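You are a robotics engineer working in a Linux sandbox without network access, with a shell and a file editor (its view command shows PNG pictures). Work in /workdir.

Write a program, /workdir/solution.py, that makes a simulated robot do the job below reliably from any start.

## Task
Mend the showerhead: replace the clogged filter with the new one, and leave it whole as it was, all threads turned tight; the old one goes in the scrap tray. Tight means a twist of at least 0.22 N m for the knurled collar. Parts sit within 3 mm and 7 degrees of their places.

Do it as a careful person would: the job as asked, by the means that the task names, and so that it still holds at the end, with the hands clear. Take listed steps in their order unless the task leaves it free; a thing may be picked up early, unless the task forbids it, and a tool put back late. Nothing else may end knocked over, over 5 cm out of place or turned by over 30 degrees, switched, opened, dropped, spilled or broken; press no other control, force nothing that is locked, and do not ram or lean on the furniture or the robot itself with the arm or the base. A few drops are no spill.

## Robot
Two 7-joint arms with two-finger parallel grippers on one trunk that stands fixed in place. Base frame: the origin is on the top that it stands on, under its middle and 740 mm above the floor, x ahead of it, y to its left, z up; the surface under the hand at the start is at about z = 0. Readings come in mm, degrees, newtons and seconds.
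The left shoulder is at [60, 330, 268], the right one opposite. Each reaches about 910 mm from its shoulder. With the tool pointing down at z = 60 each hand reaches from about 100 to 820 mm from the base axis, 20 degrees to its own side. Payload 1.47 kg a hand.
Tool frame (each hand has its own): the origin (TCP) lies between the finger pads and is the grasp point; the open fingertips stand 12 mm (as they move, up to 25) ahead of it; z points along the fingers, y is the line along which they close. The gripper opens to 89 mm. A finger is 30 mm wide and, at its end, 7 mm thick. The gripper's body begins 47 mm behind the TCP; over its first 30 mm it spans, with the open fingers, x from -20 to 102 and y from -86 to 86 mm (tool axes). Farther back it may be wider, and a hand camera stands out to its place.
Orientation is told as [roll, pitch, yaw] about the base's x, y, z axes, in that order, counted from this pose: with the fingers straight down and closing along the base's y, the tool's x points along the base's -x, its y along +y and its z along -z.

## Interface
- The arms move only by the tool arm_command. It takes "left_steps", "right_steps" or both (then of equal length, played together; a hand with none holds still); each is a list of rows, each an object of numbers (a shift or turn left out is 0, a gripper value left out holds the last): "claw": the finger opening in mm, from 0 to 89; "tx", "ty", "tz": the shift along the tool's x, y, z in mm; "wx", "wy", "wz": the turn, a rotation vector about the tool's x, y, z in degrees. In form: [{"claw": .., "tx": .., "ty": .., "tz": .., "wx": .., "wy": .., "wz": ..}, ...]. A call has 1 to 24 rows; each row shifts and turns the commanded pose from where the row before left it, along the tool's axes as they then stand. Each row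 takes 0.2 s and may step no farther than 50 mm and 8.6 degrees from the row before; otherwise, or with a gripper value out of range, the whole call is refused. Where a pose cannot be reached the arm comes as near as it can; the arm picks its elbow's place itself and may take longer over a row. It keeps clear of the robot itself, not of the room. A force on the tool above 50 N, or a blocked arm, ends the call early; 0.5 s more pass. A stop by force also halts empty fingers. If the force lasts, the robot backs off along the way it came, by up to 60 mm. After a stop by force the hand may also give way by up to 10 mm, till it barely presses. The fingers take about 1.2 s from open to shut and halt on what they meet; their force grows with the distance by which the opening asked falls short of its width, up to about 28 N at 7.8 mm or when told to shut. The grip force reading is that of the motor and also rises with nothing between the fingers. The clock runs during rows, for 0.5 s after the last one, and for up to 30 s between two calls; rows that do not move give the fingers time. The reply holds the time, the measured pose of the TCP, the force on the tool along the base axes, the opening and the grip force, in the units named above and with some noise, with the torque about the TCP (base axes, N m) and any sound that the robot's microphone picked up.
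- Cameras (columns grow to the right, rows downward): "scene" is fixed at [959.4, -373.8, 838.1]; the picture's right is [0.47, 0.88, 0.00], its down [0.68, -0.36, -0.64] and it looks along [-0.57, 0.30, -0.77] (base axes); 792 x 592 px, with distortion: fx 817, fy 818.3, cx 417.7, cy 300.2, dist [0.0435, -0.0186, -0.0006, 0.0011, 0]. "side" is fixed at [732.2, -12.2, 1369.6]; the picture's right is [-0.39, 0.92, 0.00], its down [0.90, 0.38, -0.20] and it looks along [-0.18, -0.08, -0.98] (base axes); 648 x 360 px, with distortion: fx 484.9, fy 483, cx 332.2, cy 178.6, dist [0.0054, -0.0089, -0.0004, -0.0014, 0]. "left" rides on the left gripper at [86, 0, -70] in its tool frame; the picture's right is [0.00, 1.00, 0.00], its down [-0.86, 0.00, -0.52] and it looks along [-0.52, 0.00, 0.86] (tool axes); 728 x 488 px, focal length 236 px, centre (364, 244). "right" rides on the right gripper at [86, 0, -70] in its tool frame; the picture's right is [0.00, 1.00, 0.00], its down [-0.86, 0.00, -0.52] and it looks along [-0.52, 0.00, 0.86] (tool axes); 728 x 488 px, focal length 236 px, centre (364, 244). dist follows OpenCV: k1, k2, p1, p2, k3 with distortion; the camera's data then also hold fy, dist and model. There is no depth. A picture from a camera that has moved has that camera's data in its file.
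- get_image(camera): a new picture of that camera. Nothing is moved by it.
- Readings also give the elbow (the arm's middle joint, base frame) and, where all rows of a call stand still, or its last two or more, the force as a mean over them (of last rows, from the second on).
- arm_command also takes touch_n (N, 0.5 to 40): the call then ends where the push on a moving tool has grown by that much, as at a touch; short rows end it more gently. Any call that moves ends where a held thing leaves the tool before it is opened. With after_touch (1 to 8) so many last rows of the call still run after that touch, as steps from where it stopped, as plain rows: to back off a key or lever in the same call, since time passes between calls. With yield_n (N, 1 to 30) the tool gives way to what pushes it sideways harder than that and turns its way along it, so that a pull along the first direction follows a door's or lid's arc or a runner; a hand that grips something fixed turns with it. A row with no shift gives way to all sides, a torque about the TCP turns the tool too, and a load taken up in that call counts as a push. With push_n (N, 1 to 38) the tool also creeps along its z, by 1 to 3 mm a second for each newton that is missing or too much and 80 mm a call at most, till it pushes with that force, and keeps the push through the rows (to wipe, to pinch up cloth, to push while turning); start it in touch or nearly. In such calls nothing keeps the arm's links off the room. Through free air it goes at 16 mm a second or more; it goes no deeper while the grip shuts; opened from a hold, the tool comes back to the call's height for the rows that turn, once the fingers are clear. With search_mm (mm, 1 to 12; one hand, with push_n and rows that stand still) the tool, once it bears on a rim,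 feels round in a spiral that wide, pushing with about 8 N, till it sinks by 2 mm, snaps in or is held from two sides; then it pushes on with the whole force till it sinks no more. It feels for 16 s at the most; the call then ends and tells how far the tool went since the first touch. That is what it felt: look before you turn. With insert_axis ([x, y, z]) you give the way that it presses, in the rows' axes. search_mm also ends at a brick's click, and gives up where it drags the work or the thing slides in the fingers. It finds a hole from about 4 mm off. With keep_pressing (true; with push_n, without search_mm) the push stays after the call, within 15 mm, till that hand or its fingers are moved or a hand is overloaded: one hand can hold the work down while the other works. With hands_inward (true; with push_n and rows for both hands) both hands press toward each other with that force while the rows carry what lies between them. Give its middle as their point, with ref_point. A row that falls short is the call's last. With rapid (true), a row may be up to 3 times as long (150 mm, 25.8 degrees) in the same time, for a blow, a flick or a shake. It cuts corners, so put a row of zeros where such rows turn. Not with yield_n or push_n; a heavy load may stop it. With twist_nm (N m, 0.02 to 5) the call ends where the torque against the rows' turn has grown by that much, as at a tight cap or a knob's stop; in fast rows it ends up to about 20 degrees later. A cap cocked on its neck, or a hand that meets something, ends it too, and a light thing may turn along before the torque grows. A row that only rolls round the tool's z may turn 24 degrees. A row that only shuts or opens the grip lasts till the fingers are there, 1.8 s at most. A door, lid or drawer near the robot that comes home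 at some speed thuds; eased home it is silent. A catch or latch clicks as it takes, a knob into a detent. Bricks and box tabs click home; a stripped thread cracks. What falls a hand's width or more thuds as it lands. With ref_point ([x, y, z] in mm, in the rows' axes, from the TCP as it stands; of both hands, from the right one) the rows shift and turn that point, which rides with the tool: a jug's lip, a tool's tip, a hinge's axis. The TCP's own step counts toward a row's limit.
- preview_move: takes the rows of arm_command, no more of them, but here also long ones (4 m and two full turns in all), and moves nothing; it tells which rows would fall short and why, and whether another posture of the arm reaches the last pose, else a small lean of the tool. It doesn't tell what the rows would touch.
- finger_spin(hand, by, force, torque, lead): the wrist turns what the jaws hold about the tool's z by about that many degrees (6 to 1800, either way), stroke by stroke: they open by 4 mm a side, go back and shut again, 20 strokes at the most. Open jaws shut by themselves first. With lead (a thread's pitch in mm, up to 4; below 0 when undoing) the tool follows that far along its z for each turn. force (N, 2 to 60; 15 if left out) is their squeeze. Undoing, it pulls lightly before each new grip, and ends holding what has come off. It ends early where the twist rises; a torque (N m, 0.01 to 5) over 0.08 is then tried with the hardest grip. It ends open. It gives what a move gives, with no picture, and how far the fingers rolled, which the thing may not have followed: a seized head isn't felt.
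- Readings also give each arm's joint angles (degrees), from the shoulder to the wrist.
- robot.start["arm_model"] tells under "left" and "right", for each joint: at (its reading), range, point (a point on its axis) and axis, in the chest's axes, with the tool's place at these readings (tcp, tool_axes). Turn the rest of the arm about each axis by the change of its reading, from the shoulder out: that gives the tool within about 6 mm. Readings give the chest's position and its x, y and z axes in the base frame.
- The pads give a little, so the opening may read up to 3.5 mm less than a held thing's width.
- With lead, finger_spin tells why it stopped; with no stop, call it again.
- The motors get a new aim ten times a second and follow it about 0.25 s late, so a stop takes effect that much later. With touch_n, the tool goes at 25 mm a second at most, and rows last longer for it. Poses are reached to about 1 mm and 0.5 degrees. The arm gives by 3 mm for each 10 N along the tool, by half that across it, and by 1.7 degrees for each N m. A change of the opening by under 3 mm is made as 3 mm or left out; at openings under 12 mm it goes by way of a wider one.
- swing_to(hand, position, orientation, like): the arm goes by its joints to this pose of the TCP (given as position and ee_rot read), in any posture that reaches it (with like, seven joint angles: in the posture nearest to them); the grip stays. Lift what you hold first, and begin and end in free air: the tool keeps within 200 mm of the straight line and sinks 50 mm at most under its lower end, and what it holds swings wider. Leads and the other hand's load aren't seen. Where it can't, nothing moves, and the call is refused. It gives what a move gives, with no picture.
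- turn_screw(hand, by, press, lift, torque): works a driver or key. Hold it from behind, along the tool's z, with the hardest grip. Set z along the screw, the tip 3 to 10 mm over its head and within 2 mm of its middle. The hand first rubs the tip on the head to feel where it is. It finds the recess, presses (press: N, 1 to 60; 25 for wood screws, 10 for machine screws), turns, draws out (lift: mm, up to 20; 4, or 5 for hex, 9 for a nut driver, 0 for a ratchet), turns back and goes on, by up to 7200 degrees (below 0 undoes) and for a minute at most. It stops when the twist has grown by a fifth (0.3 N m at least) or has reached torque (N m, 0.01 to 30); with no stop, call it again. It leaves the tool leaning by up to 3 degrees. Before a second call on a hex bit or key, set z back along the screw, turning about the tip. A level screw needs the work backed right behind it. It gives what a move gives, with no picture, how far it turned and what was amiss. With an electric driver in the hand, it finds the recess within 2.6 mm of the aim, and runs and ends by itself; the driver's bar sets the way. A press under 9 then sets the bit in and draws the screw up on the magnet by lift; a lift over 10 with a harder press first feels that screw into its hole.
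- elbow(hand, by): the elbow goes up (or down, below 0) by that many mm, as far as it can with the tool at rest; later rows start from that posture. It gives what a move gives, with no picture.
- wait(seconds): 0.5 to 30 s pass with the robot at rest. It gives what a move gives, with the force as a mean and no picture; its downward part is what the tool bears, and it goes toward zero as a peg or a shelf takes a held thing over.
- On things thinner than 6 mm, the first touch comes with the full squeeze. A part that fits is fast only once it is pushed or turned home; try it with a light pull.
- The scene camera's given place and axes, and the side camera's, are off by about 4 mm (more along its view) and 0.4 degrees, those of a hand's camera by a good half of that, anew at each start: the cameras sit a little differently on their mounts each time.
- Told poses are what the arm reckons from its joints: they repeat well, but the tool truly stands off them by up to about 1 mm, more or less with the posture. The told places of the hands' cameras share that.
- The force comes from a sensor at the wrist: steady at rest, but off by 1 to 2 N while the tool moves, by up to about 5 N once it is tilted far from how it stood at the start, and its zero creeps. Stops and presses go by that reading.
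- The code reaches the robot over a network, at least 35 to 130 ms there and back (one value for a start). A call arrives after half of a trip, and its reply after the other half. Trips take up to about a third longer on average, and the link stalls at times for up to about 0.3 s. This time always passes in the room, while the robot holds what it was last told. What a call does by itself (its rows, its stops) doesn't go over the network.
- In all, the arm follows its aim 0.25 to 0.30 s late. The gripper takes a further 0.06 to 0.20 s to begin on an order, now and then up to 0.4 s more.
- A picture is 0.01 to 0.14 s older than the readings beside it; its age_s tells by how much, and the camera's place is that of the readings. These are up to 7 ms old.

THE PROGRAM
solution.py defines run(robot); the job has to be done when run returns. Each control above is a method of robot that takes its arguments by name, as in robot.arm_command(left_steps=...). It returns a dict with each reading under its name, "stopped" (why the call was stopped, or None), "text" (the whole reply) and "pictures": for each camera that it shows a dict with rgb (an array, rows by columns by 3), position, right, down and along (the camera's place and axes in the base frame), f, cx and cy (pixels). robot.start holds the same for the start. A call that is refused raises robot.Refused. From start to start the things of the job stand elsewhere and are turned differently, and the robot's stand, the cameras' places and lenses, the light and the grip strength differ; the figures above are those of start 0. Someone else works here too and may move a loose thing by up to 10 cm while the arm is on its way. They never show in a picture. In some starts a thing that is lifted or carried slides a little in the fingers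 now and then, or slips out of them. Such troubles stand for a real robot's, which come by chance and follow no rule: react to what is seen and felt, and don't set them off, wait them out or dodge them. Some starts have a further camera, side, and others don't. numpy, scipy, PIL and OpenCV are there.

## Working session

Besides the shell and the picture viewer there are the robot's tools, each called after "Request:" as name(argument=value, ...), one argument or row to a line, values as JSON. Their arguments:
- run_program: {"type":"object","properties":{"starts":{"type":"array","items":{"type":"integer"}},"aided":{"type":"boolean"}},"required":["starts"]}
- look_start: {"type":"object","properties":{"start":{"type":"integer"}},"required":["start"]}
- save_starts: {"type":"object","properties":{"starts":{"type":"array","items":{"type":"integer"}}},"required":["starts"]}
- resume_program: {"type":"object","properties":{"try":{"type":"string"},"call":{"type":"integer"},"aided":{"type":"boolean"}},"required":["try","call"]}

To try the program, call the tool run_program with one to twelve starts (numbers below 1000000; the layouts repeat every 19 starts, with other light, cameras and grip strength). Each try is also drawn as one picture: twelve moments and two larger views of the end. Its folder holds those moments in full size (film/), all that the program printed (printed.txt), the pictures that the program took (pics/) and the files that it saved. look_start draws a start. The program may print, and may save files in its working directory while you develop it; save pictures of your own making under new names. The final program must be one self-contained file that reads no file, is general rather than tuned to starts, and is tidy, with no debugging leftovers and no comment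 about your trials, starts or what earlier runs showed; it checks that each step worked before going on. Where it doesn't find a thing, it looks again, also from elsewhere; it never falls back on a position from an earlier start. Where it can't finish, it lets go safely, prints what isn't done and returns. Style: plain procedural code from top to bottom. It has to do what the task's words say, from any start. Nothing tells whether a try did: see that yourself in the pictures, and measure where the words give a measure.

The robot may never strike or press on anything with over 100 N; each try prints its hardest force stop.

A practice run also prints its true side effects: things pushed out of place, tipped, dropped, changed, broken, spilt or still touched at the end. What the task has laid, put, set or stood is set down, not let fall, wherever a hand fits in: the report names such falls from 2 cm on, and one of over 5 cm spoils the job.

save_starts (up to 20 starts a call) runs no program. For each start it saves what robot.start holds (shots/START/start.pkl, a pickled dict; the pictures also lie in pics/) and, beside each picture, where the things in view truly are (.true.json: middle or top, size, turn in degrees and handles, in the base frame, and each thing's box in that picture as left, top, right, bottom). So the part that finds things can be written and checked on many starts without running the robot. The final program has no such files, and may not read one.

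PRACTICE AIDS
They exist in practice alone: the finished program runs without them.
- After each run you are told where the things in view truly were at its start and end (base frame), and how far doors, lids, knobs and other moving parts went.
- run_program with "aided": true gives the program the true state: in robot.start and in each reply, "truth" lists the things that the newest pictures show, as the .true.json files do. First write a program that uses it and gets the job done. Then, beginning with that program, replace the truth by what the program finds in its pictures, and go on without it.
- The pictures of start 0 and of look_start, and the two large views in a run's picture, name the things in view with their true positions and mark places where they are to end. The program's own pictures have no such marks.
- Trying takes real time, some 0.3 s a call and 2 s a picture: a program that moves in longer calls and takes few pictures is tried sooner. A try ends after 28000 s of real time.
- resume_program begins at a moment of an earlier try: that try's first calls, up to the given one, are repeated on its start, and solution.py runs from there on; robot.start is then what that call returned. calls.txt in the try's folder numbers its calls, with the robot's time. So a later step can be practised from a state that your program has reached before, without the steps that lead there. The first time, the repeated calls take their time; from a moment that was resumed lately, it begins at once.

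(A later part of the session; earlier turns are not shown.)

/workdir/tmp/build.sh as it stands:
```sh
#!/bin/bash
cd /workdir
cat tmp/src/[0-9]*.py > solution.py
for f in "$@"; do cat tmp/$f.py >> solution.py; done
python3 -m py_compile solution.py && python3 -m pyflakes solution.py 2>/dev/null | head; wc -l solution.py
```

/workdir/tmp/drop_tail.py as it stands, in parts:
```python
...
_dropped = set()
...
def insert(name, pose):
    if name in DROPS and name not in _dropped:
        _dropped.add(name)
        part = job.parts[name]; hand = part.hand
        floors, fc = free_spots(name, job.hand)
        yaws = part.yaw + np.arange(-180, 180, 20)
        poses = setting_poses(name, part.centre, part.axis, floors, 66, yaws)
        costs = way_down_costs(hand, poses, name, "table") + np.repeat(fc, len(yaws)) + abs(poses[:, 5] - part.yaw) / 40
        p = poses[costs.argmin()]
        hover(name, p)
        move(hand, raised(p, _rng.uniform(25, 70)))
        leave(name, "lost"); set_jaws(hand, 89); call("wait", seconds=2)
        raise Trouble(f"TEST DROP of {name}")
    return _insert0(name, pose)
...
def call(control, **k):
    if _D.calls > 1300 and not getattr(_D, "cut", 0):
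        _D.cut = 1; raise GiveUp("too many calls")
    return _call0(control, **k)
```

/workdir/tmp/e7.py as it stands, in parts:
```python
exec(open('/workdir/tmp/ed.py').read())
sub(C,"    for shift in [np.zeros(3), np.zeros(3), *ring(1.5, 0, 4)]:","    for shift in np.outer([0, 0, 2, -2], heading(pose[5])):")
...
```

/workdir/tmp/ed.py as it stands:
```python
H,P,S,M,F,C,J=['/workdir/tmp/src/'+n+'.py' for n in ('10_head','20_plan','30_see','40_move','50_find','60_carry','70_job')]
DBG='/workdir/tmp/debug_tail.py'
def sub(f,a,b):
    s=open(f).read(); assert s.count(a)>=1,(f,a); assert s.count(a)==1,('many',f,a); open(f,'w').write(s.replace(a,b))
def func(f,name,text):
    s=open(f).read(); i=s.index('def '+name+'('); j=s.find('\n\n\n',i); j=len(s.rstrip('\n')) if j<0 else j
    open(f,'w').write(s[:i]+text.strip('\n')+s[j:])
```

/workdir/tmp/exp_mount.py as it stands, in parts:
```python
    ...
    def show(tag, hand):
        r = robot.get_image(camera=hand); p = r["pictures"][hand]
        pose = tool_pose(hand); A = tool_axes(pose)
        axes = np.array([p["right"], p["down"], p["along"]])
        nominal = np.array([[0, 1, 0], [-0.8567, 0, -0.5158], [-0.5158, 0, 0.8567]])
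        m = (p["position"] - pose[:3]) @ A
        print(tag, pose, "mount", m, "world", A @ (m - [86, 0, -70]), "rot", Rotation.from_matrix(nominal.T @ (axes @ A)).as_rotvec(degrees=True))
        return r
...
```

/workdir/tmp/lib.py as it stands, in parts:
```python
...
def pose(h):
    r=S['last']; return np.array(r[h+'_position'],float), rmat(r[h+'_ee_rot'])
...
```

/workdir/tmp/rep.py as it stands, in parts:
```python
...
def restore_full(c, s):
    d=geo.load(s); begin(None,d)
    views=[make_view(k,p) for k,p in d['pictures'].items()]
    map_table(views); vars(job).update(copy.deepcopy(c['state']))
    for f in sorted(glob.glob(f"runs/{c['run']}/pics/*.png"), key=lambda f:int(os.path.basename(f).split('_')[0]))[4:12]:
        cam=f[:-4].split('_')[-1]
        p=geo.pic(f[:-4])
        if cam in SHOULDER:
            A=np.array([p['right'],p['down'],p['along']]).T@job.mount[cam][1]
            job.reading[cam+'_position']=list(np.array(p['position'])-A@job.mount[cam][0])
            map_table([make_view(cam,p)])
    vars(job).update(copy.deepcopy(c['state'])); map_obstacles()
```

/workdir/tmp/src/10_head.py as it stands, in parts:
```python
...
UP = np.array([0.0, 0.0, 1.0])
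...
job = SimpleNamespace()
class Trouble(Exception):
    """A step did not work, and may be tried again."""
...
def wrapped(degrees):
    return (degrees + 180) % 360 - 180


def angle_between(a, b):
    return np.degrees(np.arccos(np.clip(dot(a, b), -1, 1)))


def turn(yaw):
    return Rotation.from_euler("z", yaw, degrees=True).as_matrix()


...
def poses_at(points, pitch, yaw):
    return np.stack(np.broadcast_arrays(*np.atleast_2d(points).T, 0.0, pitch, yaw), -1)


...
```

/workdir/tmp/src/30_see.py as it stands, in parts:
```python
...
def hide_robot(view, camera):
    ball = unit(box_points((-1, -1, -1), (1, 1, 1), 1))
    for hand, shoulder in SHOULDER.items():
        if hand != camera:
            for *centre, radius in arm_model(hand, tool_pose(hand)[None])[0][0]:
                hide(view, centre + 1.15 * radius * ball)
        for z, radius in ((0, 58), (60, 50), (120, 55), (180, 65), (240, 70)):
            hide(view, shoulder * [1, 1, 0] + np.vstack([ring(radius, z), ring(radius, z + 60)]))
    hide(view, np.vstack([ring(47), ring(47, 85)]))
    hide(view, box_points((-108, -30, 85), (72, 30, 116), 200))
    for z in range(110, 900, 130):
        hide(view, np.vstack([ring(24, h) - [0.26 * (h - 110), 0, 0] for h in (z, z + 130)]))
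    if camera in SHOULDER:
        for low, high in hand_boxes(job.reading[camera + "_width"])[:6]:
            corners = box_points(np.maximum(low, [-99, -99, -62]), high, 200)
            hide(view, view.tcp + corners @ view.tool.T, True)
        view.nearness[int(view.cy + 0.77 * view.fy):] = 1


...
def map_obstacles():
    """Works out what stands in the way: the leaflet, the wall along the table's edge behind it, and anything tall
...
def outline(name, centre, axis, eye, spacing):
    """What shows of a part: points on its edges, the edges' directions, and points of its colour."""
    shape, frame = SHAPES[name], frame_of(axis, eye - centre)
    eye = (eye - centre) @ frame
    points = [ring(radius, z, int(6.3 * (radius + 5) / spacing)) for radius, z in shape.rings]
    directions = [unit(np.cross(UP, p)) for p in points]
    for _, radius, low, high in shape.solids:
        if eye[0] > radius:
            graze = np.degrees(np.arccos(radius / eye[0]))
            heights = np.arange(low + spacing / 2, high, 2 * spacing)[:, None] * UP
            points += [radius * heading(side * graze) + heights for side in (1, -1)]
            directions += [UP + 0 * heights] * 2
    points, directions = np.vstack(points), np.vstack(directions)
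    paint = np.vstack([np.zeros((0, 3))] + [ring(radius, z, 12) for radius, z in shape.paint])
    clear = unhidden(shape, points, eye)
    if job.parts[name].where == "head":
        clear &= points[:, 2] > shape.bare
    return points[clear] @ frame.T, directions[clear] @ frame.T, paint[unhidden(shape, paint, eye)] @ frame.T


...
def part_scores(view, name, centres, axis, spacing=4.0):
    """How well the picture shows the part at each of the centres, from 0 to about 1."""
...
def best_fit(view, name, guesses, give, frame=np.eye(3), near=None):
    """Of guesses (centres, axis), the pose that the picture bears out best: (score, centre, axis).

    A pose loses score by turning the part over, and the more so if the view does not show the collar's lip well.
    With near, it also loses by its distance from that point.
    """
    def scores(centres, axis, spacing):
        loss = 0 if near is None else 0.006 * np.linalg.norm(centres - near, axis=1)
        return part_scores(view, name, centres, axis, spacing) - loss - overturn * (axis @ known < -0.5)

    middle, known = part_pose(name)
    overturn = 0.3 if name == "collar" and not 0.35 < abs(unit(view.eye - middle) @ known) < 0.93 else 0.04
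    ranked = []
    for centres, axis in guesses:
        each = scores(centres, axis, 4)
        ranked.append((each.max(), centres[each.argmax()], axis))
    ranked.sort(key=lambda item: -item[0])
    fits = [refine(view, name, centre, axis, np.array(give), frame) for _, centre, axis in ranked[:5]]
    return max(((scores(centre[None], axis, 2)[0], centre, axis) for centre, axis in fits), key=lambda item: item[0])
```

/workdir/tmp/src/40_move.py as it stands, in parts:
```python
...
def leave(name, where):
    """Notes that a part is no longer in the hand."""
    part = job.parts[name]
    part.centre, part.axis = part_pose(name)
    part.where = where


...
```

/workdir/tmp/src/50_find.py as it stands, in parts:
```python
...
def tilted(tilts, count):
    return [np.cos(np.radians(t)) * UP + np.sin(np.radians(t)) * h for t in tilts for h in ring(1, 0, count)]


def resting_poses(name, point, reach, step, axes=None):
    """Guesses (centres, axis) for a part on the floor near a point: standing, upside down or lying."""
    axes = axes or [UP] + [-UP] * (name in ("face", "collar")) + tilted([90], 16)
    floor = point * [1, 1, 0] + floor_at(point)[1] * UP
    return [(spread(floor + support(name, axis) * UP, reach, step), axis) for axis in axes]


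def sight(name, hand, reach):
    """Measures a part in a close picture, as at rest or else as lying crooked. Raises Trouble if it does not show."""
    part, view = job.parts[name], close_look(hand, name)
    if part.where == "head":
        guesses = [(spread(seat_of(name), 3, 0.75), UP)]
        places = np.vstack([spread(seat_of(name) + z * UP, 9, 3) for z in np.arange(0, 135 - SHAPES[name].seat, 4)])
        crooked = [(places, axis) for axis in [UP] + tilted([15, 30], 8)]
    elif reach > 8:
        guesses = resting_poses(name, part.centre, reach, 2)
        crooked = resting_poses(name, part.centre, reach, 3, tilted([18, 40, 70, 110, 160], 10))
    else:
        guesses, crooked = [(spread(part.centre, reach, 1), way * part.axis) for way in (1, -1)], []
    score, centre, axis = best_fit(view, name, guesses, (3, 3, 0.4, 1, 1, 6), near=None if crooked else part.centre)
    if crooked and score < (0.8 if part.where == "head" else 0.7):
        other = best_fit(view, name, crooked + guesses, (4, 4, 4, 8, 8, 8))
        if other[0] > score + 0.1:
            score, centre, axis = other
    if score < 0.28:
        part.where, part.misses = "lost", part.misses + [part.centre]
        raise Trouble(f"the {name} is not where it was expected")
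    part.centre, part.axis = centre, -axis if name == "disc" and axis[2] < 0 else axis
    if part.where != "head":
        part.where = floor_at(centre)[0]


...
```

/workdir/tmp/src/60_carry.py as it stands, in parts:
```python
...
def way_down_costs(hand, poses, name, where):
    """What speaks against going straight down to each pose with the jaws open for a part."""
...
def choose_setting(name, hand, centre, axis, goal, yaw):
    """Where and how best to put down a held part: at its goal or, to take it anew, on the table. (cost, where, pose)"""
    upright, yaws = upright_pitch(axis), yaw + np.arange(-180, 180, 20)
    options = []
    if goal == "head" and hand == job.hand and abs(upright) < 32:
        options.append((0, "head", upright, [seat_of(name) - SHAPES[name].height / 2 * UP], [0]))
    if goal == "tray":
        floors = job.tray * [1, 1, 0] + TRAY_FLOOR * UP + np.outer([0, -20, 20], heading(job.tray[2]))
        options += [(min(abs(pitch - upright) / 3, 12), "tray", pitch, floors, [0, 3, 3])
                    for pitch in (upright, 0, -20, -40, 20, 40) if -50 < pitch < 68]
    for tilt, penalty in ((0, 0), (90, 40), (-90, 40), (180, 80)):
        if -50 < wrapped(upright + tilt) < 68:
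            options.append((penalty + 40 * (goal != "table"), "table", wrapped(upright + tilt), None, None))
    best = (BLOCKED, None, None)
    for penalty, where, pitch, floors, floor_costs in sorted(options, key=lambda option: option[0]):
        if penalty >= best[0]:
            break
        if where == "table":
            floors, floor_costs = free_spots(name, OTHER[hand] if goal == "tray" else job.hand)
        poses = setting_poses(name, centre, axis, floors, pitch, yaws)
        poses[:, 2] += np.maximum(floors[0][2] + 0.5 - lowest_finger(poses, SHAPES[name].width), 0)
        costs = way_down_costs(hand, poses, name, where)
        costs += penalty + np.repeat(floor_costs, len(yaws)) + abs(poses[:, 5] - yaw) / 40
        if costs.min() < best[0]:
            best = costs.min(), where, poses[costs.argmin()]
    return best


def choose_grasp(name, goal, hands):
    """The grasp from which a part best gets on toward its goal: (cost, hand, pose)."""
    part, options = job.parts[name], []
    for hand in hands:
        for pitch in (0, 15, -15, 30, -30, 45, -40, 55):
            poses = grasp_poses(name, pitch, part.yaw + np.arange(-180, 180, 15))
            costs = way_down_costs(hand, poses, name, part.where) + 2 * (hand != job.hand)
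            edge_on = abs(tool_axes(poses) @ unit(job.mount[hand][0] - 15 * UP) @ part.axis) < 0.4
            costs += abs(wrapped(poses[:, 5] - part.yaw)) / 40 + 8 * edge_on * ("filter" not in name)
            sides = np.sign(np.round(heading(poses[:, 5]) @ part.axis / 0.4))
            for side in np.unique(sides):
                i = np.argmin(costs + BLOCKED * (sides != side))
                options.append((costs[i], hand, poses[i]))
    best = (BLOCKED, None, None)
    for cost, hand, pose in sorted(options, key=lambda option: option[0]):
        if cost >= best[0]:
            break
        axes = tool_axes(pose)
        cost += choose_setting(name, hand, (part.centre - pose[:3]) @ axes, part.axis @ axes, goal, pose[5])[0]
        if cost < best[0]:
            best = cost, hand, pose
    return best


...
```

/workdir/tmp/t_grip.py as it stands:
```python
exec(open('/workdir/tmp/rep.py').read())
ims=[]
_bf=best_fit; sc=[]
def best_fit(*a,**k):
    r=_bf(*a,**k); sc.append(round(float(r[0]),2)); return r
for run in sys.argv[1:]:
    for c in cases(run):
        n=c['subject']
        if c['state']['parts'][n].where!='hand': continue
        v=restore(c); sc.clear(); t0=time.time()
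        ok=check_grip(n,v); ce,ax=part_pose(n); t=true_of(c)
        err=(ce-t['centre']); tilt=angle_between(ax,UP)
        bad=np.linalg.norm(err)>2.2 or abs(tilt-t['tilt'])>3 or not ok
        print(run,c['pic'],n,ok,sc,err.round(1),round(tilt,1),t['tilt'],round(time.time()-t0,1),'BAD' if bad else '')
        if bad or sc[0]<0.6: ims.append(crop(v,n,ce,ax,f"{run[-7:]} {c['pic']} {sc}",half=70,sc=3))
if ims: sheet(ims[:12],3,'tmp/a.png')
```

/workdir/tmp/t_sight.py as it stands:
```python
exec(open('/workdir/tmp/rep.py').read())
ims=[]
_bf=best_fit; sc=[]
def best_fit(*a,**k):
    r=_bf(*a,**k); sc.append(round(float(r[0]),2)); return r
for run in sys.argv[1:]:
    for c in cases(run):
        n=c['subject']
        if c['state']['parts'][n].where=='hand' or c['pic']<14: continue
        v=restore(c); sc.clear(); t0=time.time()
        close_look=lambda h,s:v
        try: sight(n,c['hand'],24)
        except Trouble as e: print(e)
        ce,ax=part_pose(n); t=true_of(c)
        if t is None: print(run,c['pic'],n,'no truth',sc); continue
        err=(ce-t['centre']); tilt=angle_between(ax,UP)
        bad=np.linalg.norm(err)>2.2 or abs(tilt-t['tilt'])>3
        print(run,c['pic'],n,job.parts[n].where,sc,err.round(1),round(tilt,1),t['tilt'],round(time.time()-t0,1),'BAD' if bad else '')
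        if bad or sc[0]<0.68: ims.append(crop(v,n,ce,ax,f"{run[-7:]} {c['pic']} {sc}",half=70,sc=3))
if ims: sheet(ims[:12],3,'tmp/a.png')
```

View /workdir/tmp/a.png

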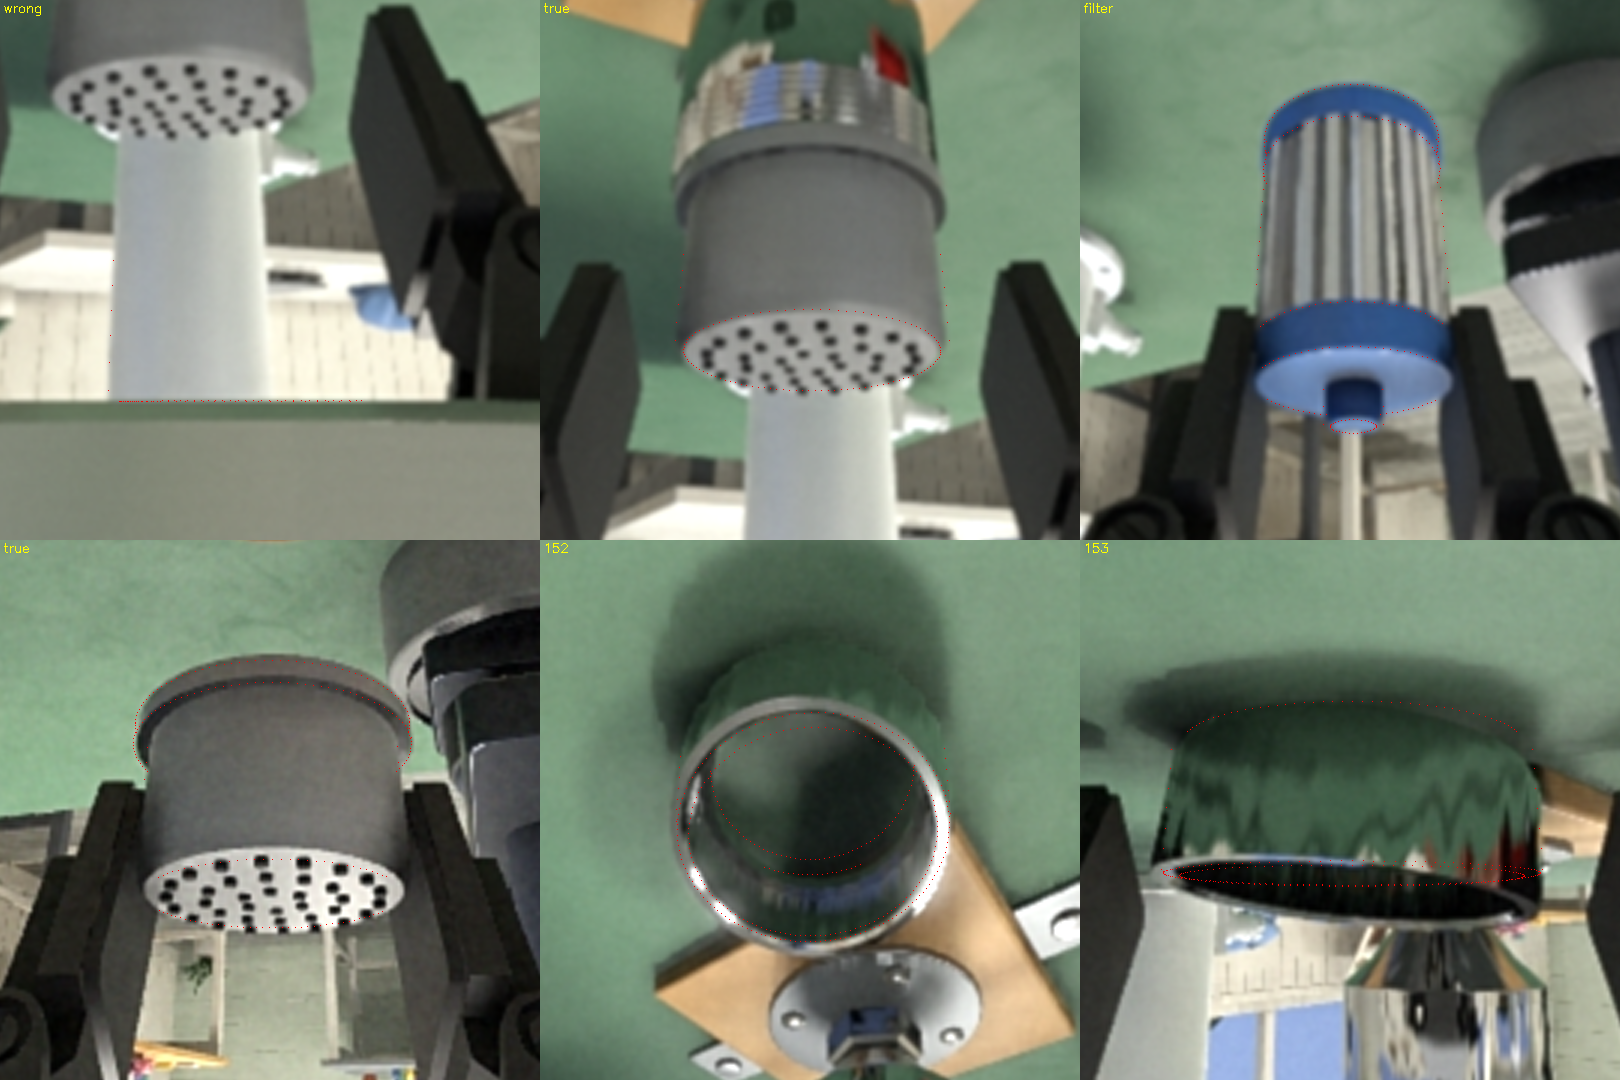

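```bash
cd /workdir; cat > /tmp/e.py <<'E'
exec(open('/workdir/tmp/ed.py').read())
sub(S,"0.77 * view.fy","0.72 * view.fy")
sub(S,'''    if job.parts[name].where == "head":
        clear &=''','''    if job.parts[name].where == "head" and (name != "face" or job.parts["collar"].where == "head"):
        clear &=''')
sub(S,'''    With near, it also loses by its distance from that point.
    """
    def scores(centres, axis, spacing):
        loss = 0 if near is None else 0.006 * np.linalg.norm(centres - near, axis=1)
        return part_scores(view, name, centres, axis, spacing) - loss - overturn * (axis @ known < -0.5)
''','''    With near, it also loses by its distance from that point and by any smaller turn.
    """
    def scores(centres, axis, spacing):
        turned = angle_between(axis, known)
        loss = overturn * (turned > 120)
        if near is not None:
            loss += 0.006 * np.linalg.norm(centres - near, axis=1) + 0.004 * min(turned, 180 - turned)
        return part_scores(view, name, centres, axis, spacing) - loss
''')
sub(F,'''+ tilted([90], 16)''','''+ tilted([96 if name == "face" else 90], 16)''')
sub(F,'''        if other[0] > score + 0.1:
            score, centre, axis = other
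    if score < 0.28:
        part.where, part.misses = "lost", part.misses + [part.centre]
        raise Trouble(f"the {name} is not where it was expected")
''','''        if other[0] > max(score + 0.1, 0.4):
            score, centre, axis = other
    if score < 0.3:
        if crooked:
            lose(name, "is not where it was expected")
        return
''')
sub(F,'''def sight(name, hand, reach):
    """Measures a part in a close picture, as at rest or else as lying crooked. Raises Trouble if it does not show."""
''','''def lose(name, why):
    """Gives a part up for lost, so that it is looked for anew, and raises Trouble."""
    part = job.parts[name]
    part.where, part.misses = "lost", part.misses + [part.centre]
    raise Trouble(f"the {name} {why}")


def sight(name, hand, reach):
    """Measures a part in a close picture, as at rest or else as lying crooked. A small reach only refines its pose."""
''')
sub(C,'''        map_obstacles()
        raise Trouble(f"there is no room to take the {name}")
''','''        map_obstacles()
        lose(name, "cannot be taken where it seems to be")
''')
sub(C,'''    for tilt, penalty in ((0, 0), (90, 40), (-90, 40), (180, 80)):
        if -50 < wrapped(upright + tilt) < 68:
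            options.append((penalty + 40 * (goal != "table"), "table", wrapped(upright + tilt), None, None))
''','''    for tilt, regrasps in ((0, 0), (90, 1), (-90, 1), (180, 2)):
        if -50 < wrapped(upright + tilt) < 68:
            options.append((60 * (regrasps + (goal != "table")), "table", wrapped(upright + tilt), None, None))
''')
sub(C,'''        costs += penalty + np.repeat(floor_costs, len(yaws)) + abs(poses[:, 5] - yaw) / 40
''','''        costs += penalty + np.repeat(floor_costs, len(yaws)) + abs(poses[:, 5] - yaw) / 40
        tilt, middles = wrapped(pitch - upright), np.repeat(floors, len(yaws), axis=0) + 40 * UP
        if where == "table" and 45 < abs(tilt) < 135:
            again = [poses_at(middles, lean, poses[:, 5] + 180 * (lean * tilt < 0)) for lean in (45, -35)]
            costs += np.minimum(*(way_down_costs(hand, grasps, name, where) for grasps in again)).clip(0, 100)
''')
sub(C,"8 * edge_on","12 * edge_on")
E
python3 /tmp/e.py; sed -i 's/^        costs = way_down_costs(hand, poses, name, "table") + np.repeat(fc/        poses[:, 2] += 12\n&/' tmp/drop_tail.py; sed -i 's/_D.calls > 1300/_D.calls > 900/' tmp/drop_tail.py; python3 - <<'E'
s=open('/workdir/tmp/drop_tail.py').read()
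s=s.replace('''        _dropped.add(name)
        part =''','''        part =''').replace('''        leave(name, "lost"); set_jaws''','''        _dropped.add(name); leave(name, "lost"); set_jaws''')
open('/workdir/tmp/drop_tail.py','w').write(s)
E
python3 tmp/t_sight.py 024_start4 024_start9 | grep -c BAD; python3 tmp/t_grip.py 024_start4 024_start9 024_start1 | tail -32;  tmp/build.sh debug_tail drop_tail
```

```text
0
024_start4 14 collar True [0.73, 0.73] [0.4 0.  0.2] 0.1 0 1.3 
024_start4 17 face True [0.89, 0.89] [ 0.2 -0.5 -0.2] 0.1 0 1.7 
024_start4 20 disc True [0.9, 0.9] [-0.  -0.7  0.4] 0.2 0 1.3 
024_start4 23 old filter True [0.74, 0.74] [-0.4  0.6  0.3] 0.2 0 1.4 
024_start4 29 new filter True [0.66, 0.66] [-0.3  0.4 -0.4] 0.1 0 1.3 
024_start4 33 disc True [0.9, 0.9] [ 0.4 -0.2  0.3] 0.3 0 1.4 
024_start4 38 face True [0.87, 0.87] [ 0.6 -0.5 -0.1] 0.2 0 1.6 
024_start4 43 collar True [0.7, 0.69] [ 0.2 -0.6  0.6] 0.2 0 1.3 
024_start9 14 collar True [0.78, 0.77] [-0.3  0.8  0.1] 0.1 0 1.4 
024_start9 17 face True [0.82, 0.83] [ 0.3  0.5 -0.6] 0.1 0 1.7 
024_start9 20 disc True [0.89, 0.89] [-0.6  1.6  0.1] 0.2 0 1.4 
024_start9 23 old filter True [0.69, 0.69] [-0.4 -0.2 -0.6] 0.2 0 1.2 
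024_start9 29 new filter True [0.67, 0.67] [-0.3 -0.8 -0.4] 0.1 1 1.4 
024_start9 30 new filter True [0.69, 0.69] [-0.5 -0.  -0.3] 0.3 0 1.3 
024_start9 31 new filter True [0.69, 0.68] [-0.5 -0.3 -0.3] 0.1 1 1.3 
024_start9 35 disc True [0.84, 0.83] [-0.1  0.8 -0.2] 0.3 0 1.6 
024_start9 40 face True [0.81, 0.81] [-0.5  0.9 -0.2] 0.2 0 2.1 
024_start9 45 collar True [0.74, 0.73] [-0.7  1.   0.6] 0.1 0 1.3 
024_start1 14 collar True [0.79, 0.78] [0.2 0.2 0.3] 0.1 0 1.8 
024_start1 17 face True [0.8, 0.8] [ 0.1 -0.5  0.6] 0.0 0 1.7 
024_start1 20 disc True [0.86, 0.86] [-0.5 -0.3  0.5] 0.0 0 1.4 
024_start1 26 old filter True [0.6, 0.62] [ 0.6 -0.4  0.7] 0.1 0 1.2 
024_start1 37 new filter True [0.6, 0.6] [-0.1  0.2  0.1] 0.2 0 1.7 
024_start1 38 new filter True [0.59, 0.59] [-0.2  0.8  0.5] 0.1 1 1.3 
024_start1 42 disc True [0.85, 0.85] [0.  0.3 0.1] 0.2 1 1.3 
024_start1 47 face True [0.81, 0.82] [0.3 0.3 0.1] 0.1 0 1.7 
024_start1 52 collar True [0.76, 0.75] [ 0.4 -0.3  0. ] 0.2 0 1.2 
1688 solution.py
```

Request:
run_program(
  starts=[13,15,16],
  aided=true,
)

```text
start 13: the program ran to its end; ended at 1124 s after 582 calls; force stops 0; side effects: none; picture: runs/027_start13/film.png
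truly, at the start (base frame, mm): new filter middle [167.0, -162.0, 30.0], turned -67.0 degrees; spray face middle [500.0, -75.0, 96.0], turned 0.0 degrees; knurled collar middle [500.0, -75.0, 79.0], turned 0.0 degrees; scrap tray top [751.0, -78.0, 4.0], turned 20.0 degrees; leaflet middle [457.0, 165.0, 133.0], turned 13.0 degrees
truly, at the end (base frame, mm): spray face middle [500.0, -75.0, 96.0], turned 0.0 degrees; knurled collar middle [500.0, -75.0, 79.0], turned -61.0 degrees; clogged filter middle [747.0, -73.0, 34.0], turned -1.0 degrees; scrap tray top [751.0, -78.0, 4.0], turned 20.0 degrees; tape measure middle [781.0, 295.0, 33.0], turned 87.0 degrees; leaflet middle [457.0, 165.0, 133.0], turned 13.0 degrees; small spray bottle trigger middle [1011.0, 345.0, 180.0], turned to -0.0 degrees (shut 0.0, open 20.0); scrap tray middle [751.0, -78.0, 14.0], turned 20.0 degrees
truly, parts that move: small spray bottle trigger turns from 0 (shut) to 20 (open) degrees: -0 at the start, -0 to -0 on the way, -0 at the end
100 t957] collar right [0.8] table [380.0, -99.8, 10.6] [-0.0, -0.0, 1.0] TRUE [380.0, -100.0, 10.0] tilt 0 yaw -70.0
   travel [c512 p100 t967] right [380.0, -100.0, 92.0, 0.0, 0.0, -115.0] off [0.0, 0.0, 0.0, 0.0, 0.0, 0.0] j [-58.0, 13.0, 93.0, 142.0, -20.0, 40.0, -14.0] elb 68
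   sight [c514 p101 t968] collar right [0.79] table [380.3, -99.9, 10.3] [0.0, 0.01, 1.0] TRUE [380.0, -100.0, 10.0] tilt 0 yaw -70.0
      move [c516 p101 t974] False [380.0, -100.0, 23.4, 0.2, -0.1, -115.1] goal [380.3, -99.9, 24.2, 0.0, 0.0, -115.2] F [0.7, 0.5, -0.4] T [-0.07, 0.12, 0.01] w 76.3 
   sight [c518 p102 t975] collar right [0.76] table [380.3, -99.9, 10.4] [0.0, 0.0, 1.0] TRUE [380.0, -100.0, 10.0] tilt 0 yaw -70.0
   travel [c523 p102 t985] right [496.0, -120.0, 151.0, 0.0, 0.0, -95.0] off [0.0, 0.0, 0.0, 0.0, 0.0, 0.0] j [-32.0, 15.0, 60.0, 121.0, -16.0, 53.0, -48.0] elb 60
   grip  [c525 p103 t986] collar [0.77, 0.76] in hand [-0.3, -0.0, 13.3] 0.2 change [-0.3, -0.0, 0.2] -> [495.5, -120.1, 138.0] TRUE [496.0, -120.0, 138.0] tilt 0 yaw -50.0
   sight [c527 p104 t989] face right [0.81] head [500.2, -74.6, 96.2] [0.0, -0.0, 1.0] TRUE [501.0, -75.0, 96.0] tilt 0 yaw 0.0
      move [c529 p104 t996] True [499.9, -74.8, 98.2, 0.2, 0.2, -95.1] goal [499.9, -75.0, 94.3, 0.0, 0.2, -95.1] F [1.0, 0.2, 0.0] T [-0.1, 0.12, 0.0] w 56.1 [499.9, -75.0, 84.9]
   sight [c532 p105 t999] collar right [0.68, 0.68] head [500.0, -74.8, 85.0] [0.0, 0.01, 1.0] TRUE [500.0, -75.0, 85.0] tilt 0 yaw -50.0
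   travel [c537 p105 t1006] right [500.0, -75.0, 154.0, 0.0, 0.0, 270.0] off [0.3, -0.3, 0.2, -0.1, -0.1, -0.1] j [-14.0, 17.0, 48.0, 114.0, -16.0, 55.0, -49.0] elb 57
      move [c538 p105 t1010] False [499.9, -75.5, 100.4, -0.1, -0.2, -90.1] goal [499.8, -75.3, 98.9, 0.0, 0.0, 270.0] F [0.7, 0.5, -0.2] T [-0.07, 0.13, 0.0] w 68.5 
      move [c568 p105 t1106] True [499.7, -74.9, 92.9, 0.0, 0.0, -102.6] goal [499.8, -75.3, 91.3, 0.0, 0.0, 150.0] F [-0.1, 0.4, 2.4] T [0.09, 0.54, -0.19] w 56.1 
   down True [0.66] 79 [499.9 -75.2  85.6] TRUE [500.0, -75.0, 79.0] tilt 0 yaw -61.0 TRUE [500.0, -75.0, 96.0] tilt 0 yaw 0.0
The collar is tightened with 0.48 N m.
== [c580 p106 t1118] get_clear [] cpu 252
   travel [c582 p106 t1124] right [560.0, -230.0, 340.0, 0.0, 0.0, 111.0] off [1.3, 0.5, 0.1, 0.0, 0.0, 0.4] j [-6.0, 7.0, 19.0, 90.0, -2.0, 83.0, 81.0] elb 10
The new filter is in, the showerhead is whole and tight, and the clogged filter is in the scrap tray.
END [c582 p106 t1124] cpu 252

start 15: the program ran to its end; ended at 1336 s after 785 calls; force stops 1, the hardest at 50 N; side effects: none; picture: runs/027_start15/film.png
truly, at the start (base frame, mm): new filter middle [94.0, -16.0, 30.0], turned 52.0 degrees; spray face middle [275.0, -250.0, 96.0], turned -90.0 degrees; knurled collar middle [275.0, -250.0, 79.0], turned -90.0 degrees; scrap tray top [237.0, -547.0, 4.0], turned -103.0 degrees; scrap tray middle [237.0, -547.0, 14.0], turned -103.0 degrees; leaflet middle [573.0, -241.0, 133.0], turned -91.0 degrees; tape measure middle [645.0, -530.0, 33.0], turned -3.0 degrees
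truly, at the end (base frame, mm): new filter middle [276.0, -250.0, 74.0], turned -12.0 degrees; diffuser disc middle [276.0, -250.0, 102.0], turned 153.0 degrees; spray face middle [330.0, -145.0, 15.0], turned 90.0 degrees; knurled collar middle [331.0, -145.0, 10.0], turned -150.0 degrees; clogged filter middle [236.0, -552.0, 34.0], turned -86.0 degrees; scrap tray top [237.0, -547.0, 4.0], turned -103.0 degrees; leaflet middle [573.0, -241.0, 133.0], turned -91.0 degrees
-145.0, 15.0] tilt 0 yaw 90.0
      extra: arm_command {'stops so far': '1, the hardest at 50 N'}
      extra: arm_command {'stops so far': '1, the hardest at 50 N'}
      move [c764 p140 t1302] False [330.8, -144.4, 38.0, 0.0, -15.1, 260.2] goal [330.8, -144.2, 38.2, 0.0, -15.0, 260.2] F [0.1, 0.1, 0.8] T [0.0, -0.03, 0.01] w 62.7 
      extra: wait {'stops so far': '1, the hardest at 50 N'}
   sight [c766 p141 t1303] face right [0.62] table [330.8, -145.5, 15.2] [-0.0, 0.0, 1.0] TRUE [330.0, -145.0, 15.0] tilt 0 yaw 90.0
      extra: arm_command {'stops so far': '1, the hardest at 50 N'}
      extra: arm_command {'stops so far': '1, the hardest at 50 N'}
Trouble: the jaws did not shut on the face.
      extra: arm_command {'stops so far': '1, the hardest at 50 N'}
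      extra: arm_command {'stops so far': '1, the hardest at 50 N'}
      extra: arm_command {'stops so far': '1, the hardest at 50 N'}
      extra: arm_command {'stops so far': '1, the hardest at 50 N'}
   travel [c773 p141 t1317] right [331.0, -146.0, 95.0, 0.0, 0.0, 95.0] off [-0.2, 0.4, 0.1, 0.1, -0.1, 0.2] j [-118.0, 16.0, 151.0, 156.0, -12.0, 39.0, 128.0] elb 40
      extra: wait {'stops so far': '1, the hardest at 50 N'}
   sight [c775 p142 t1318] face right [0.73] table [330.8, -145.4, 15.2] [0.0, 0.0, 1.0] TRUE [330.0, -145.0, 15.0] tilt 0 yaw 90.0
      extra: arm_command {'stops so far': '1, the hardest at 50 N'}
      extra: arm_command {'stops so far': '1, the hardest at 50 N'}
      move [c777 p142 t1324] False [330.8, -145.6, 35.1, 0.3, 0.0, 95.0] goal [330.8, -145.4, 35.1, 0.0, 0.0, 95.2] F [-0.2, 0.1, 0.2] T [-0.04, -0.06, 0.02] w 62.4 
      extra: wait {'stops so far': '1, the hardest at 50 N'}
   sight [c779 p143 t1324] face right [0.65] table [330.5, -145.5, 15.2] [0.0, 0.0, 1.0] TRUE [330.0, -145.0, 15.0] tilt 0 yaw 90.0
      extra: arm_command {'stops so far': '1, the hardest at 50 N'}
      extra: arm_command {'stops so far': '1, the hardest at 50 N'}
Trouble: the jaws did not shut on the face.
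Stopped, as the jaws did not shut on the face. Not done: putting the showerhead together with the new filter.
== [c781 p143 t1328] get_clear [] cpu 303
      extra: arm_command {'stops so far': '1, the hardest at 50 N'}
      extra: arm_command {'stops so far': '1, the hardest at 50 N'}
   travel [c785 p143 t1336] right [410.0, -130.0, 340.0, 0.0, 0.0, -138.0] off [0.0, 0.0, 0.0, 0.0, 0.0, 0.0] j [-120.0, 17.0, 154.0, 114.0, -7.0, 82.0, -5.0] elb 40
END [c785 p143 t1336] cpu 303

start 16: the program ran to its end; ended at 1004 s after 481 calls; force stops 0; side effects: none; picture: runs/027_start16/film.png
truly, at the start (base frame, mm): new filter middle [355.0, -132.0, 30.0], turned -26.0 degrees; spray face middle [550.0, -25.0, 96.0], turned 0.0 degrees; knurled collar middle [550.0, -25.0, 79.0], turned 0.0 degrees; scrap tray top [820.0, 81.0, 4.0], turned 8.0 degrees; leaflet middle [475.0, 190.0, 133.0], turned 17.0 degrees
truly, at the end (base frame, mm): new filter middle [407.0, -122.0, 30.0], turned -153.0 degrees; diffuser disc middle [406.0, -25.0, 5.0], turned 0.0 degrees; spray face middle [503.0, -145.0, 15.0], turned 0.0 degrees; knurled collar middle [647.0, -121.0, 10.0], turned 120.0 degrees; clogged filter middle [843.0, 88.0, 34.0], turned -3.0 degrees; scrap tray top [820.0, 81.0, 4.0], turned 8.0 degrees; leaflet middle [475.0, 190.0, 133.0], turned 17.0 degrees; scrap tray middle [820.0, 81.0, 14.0], turned 8.0 degrees; tape measure middle [831.0, 345.0, 33.0], turned 87.0 degrees
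ilter lies otherwise than was thought.
   travel [c447 p79 t936] right [407.0, -124.0, 107.0, 0.0, -30.0, 91.0] off [-0.2, 0.0, 0.2, 0.1, 0.0, -0.1] j [-50.0, -11.0, 69.0, 146.0, 61.0, 46.0, 62.0] elb 52
   sight [c449 p80 t937] new filter right [0.41, 0.51] table [407.1, -121.2, 29.6] [-0.06, -0.24, -0.97] TRUE [407.0, -122.0, 30.0] tilt 180 yaw -153.0
      move [c451 p80 t944] False [405.9, -124.9, 67.0, -0.4, -30.1, -284.0] goal [406.2, -124.6, 67.1, 0.0, -30.0, 75.6] F [0.2, -0.2, -0.3] T [0.05, 0.05, 0.04] w 53.5 
   sight [c453 p81 t945] new filter right [0.5] table [410.5, -111.7, 29.5] [0.05, 0.25, 0.97] TRUE [407.0, -122.0, 30.0] tilt 180 yaw -153.0
Trouble: the new filter lies otherwise than was thought.
   travel [c460 p81 t958] right [411.0, -110.0, 106.0, 0.0, -15.0, -101.0] off [0.0, 0.0, 0.0, 0.0, 0.0, 0.0] j [-21.0, 15.0, 60.0, 127.0, -26.0, 60.0, -23.0] elb 61
   sight [c462 p82 t959] new filter right [0.48, 0.56] table [406.1, -128.2, 30.0] [-0.0, -0.0, 1.0] TRUE [407.0, -122.0, 30.0] tilt 180 yaw -153.0
Trouble: the new filter lies otherwise than was thought.
   travel [c465 p82 t969] right [406.0, -128.0, 103.0, 0.0, 0.0, 136.0] off [-0.3, 0.2, -0.0, 0.0, 0.1, -0.2] j [-25.0, -3.0, 55.0, 142.0, 3.0, 40.0, 72.0] elb 11
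   sight [c467 p83 t970] new filter right [0.65, 0.71] table [403.7, -118.7, 30.0] [-0.0, -0.01, 1.0] TRUE [407.0, -122.0, 30.0] tilt 180 yaw -153.0
      move [c469 p83 t977] False [404.1, -118.6, 63.1, 0.0, 0.2, -223.9] goal [403.7, -118.7, 63.3, 0.0, 0.0, 136.3] F [-0.1, -0.4, -0.1] T [0.06, 0.0, 0.02] w 53.5 
   sight [c471 p84 t978] new filter right [0.66] table [407.9, -122.4, 29.9] [-0.01, 0.02, -1.0] TRUE [407.0, -122.0, 30.0] tilt 180 yaw -153.0
Trouble: the new filter lies otherwise than was thought.
   travel [c476 p84 t992] right [406.0, -119.0, 107.0, 0.0, -30.0, -59.0] off [-0.2, 0.1, -0.1, 0.1, 0.2, -0.1] j [-14.0, 9.0, 60.0, 134.0, -44.0, 58.0, -46.0] elb 37
   sight [c478 p85 t993] new filter right [0.45, 0.6] table [408.7, -124.4, 35.7] [0.0, 0.01, 1.0] TRUE [407.0, -122.0, 30.0] tilt 180 yaw -153.0
Trouble: the new filter lies otherwise than was thought.
Stopped, as the new filter lies otherwise than was thought. Not done: putting the showerhead together with the new filter.
== [c478 p85 t993] get_clear [] cpu 329
   travel [c481 p85 t1004] right [610.0, -180.0, 340.0, 0.0, 0.0, 111.0] off [0.2, 0.2, 0.1, -0.1, 0.1, -0.1] j [-8.0, 22.0, 31.0, 73.0, -11.0, 88.0, 91.0] elb 34
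END [c481 p85 t1004] cpu 329
```

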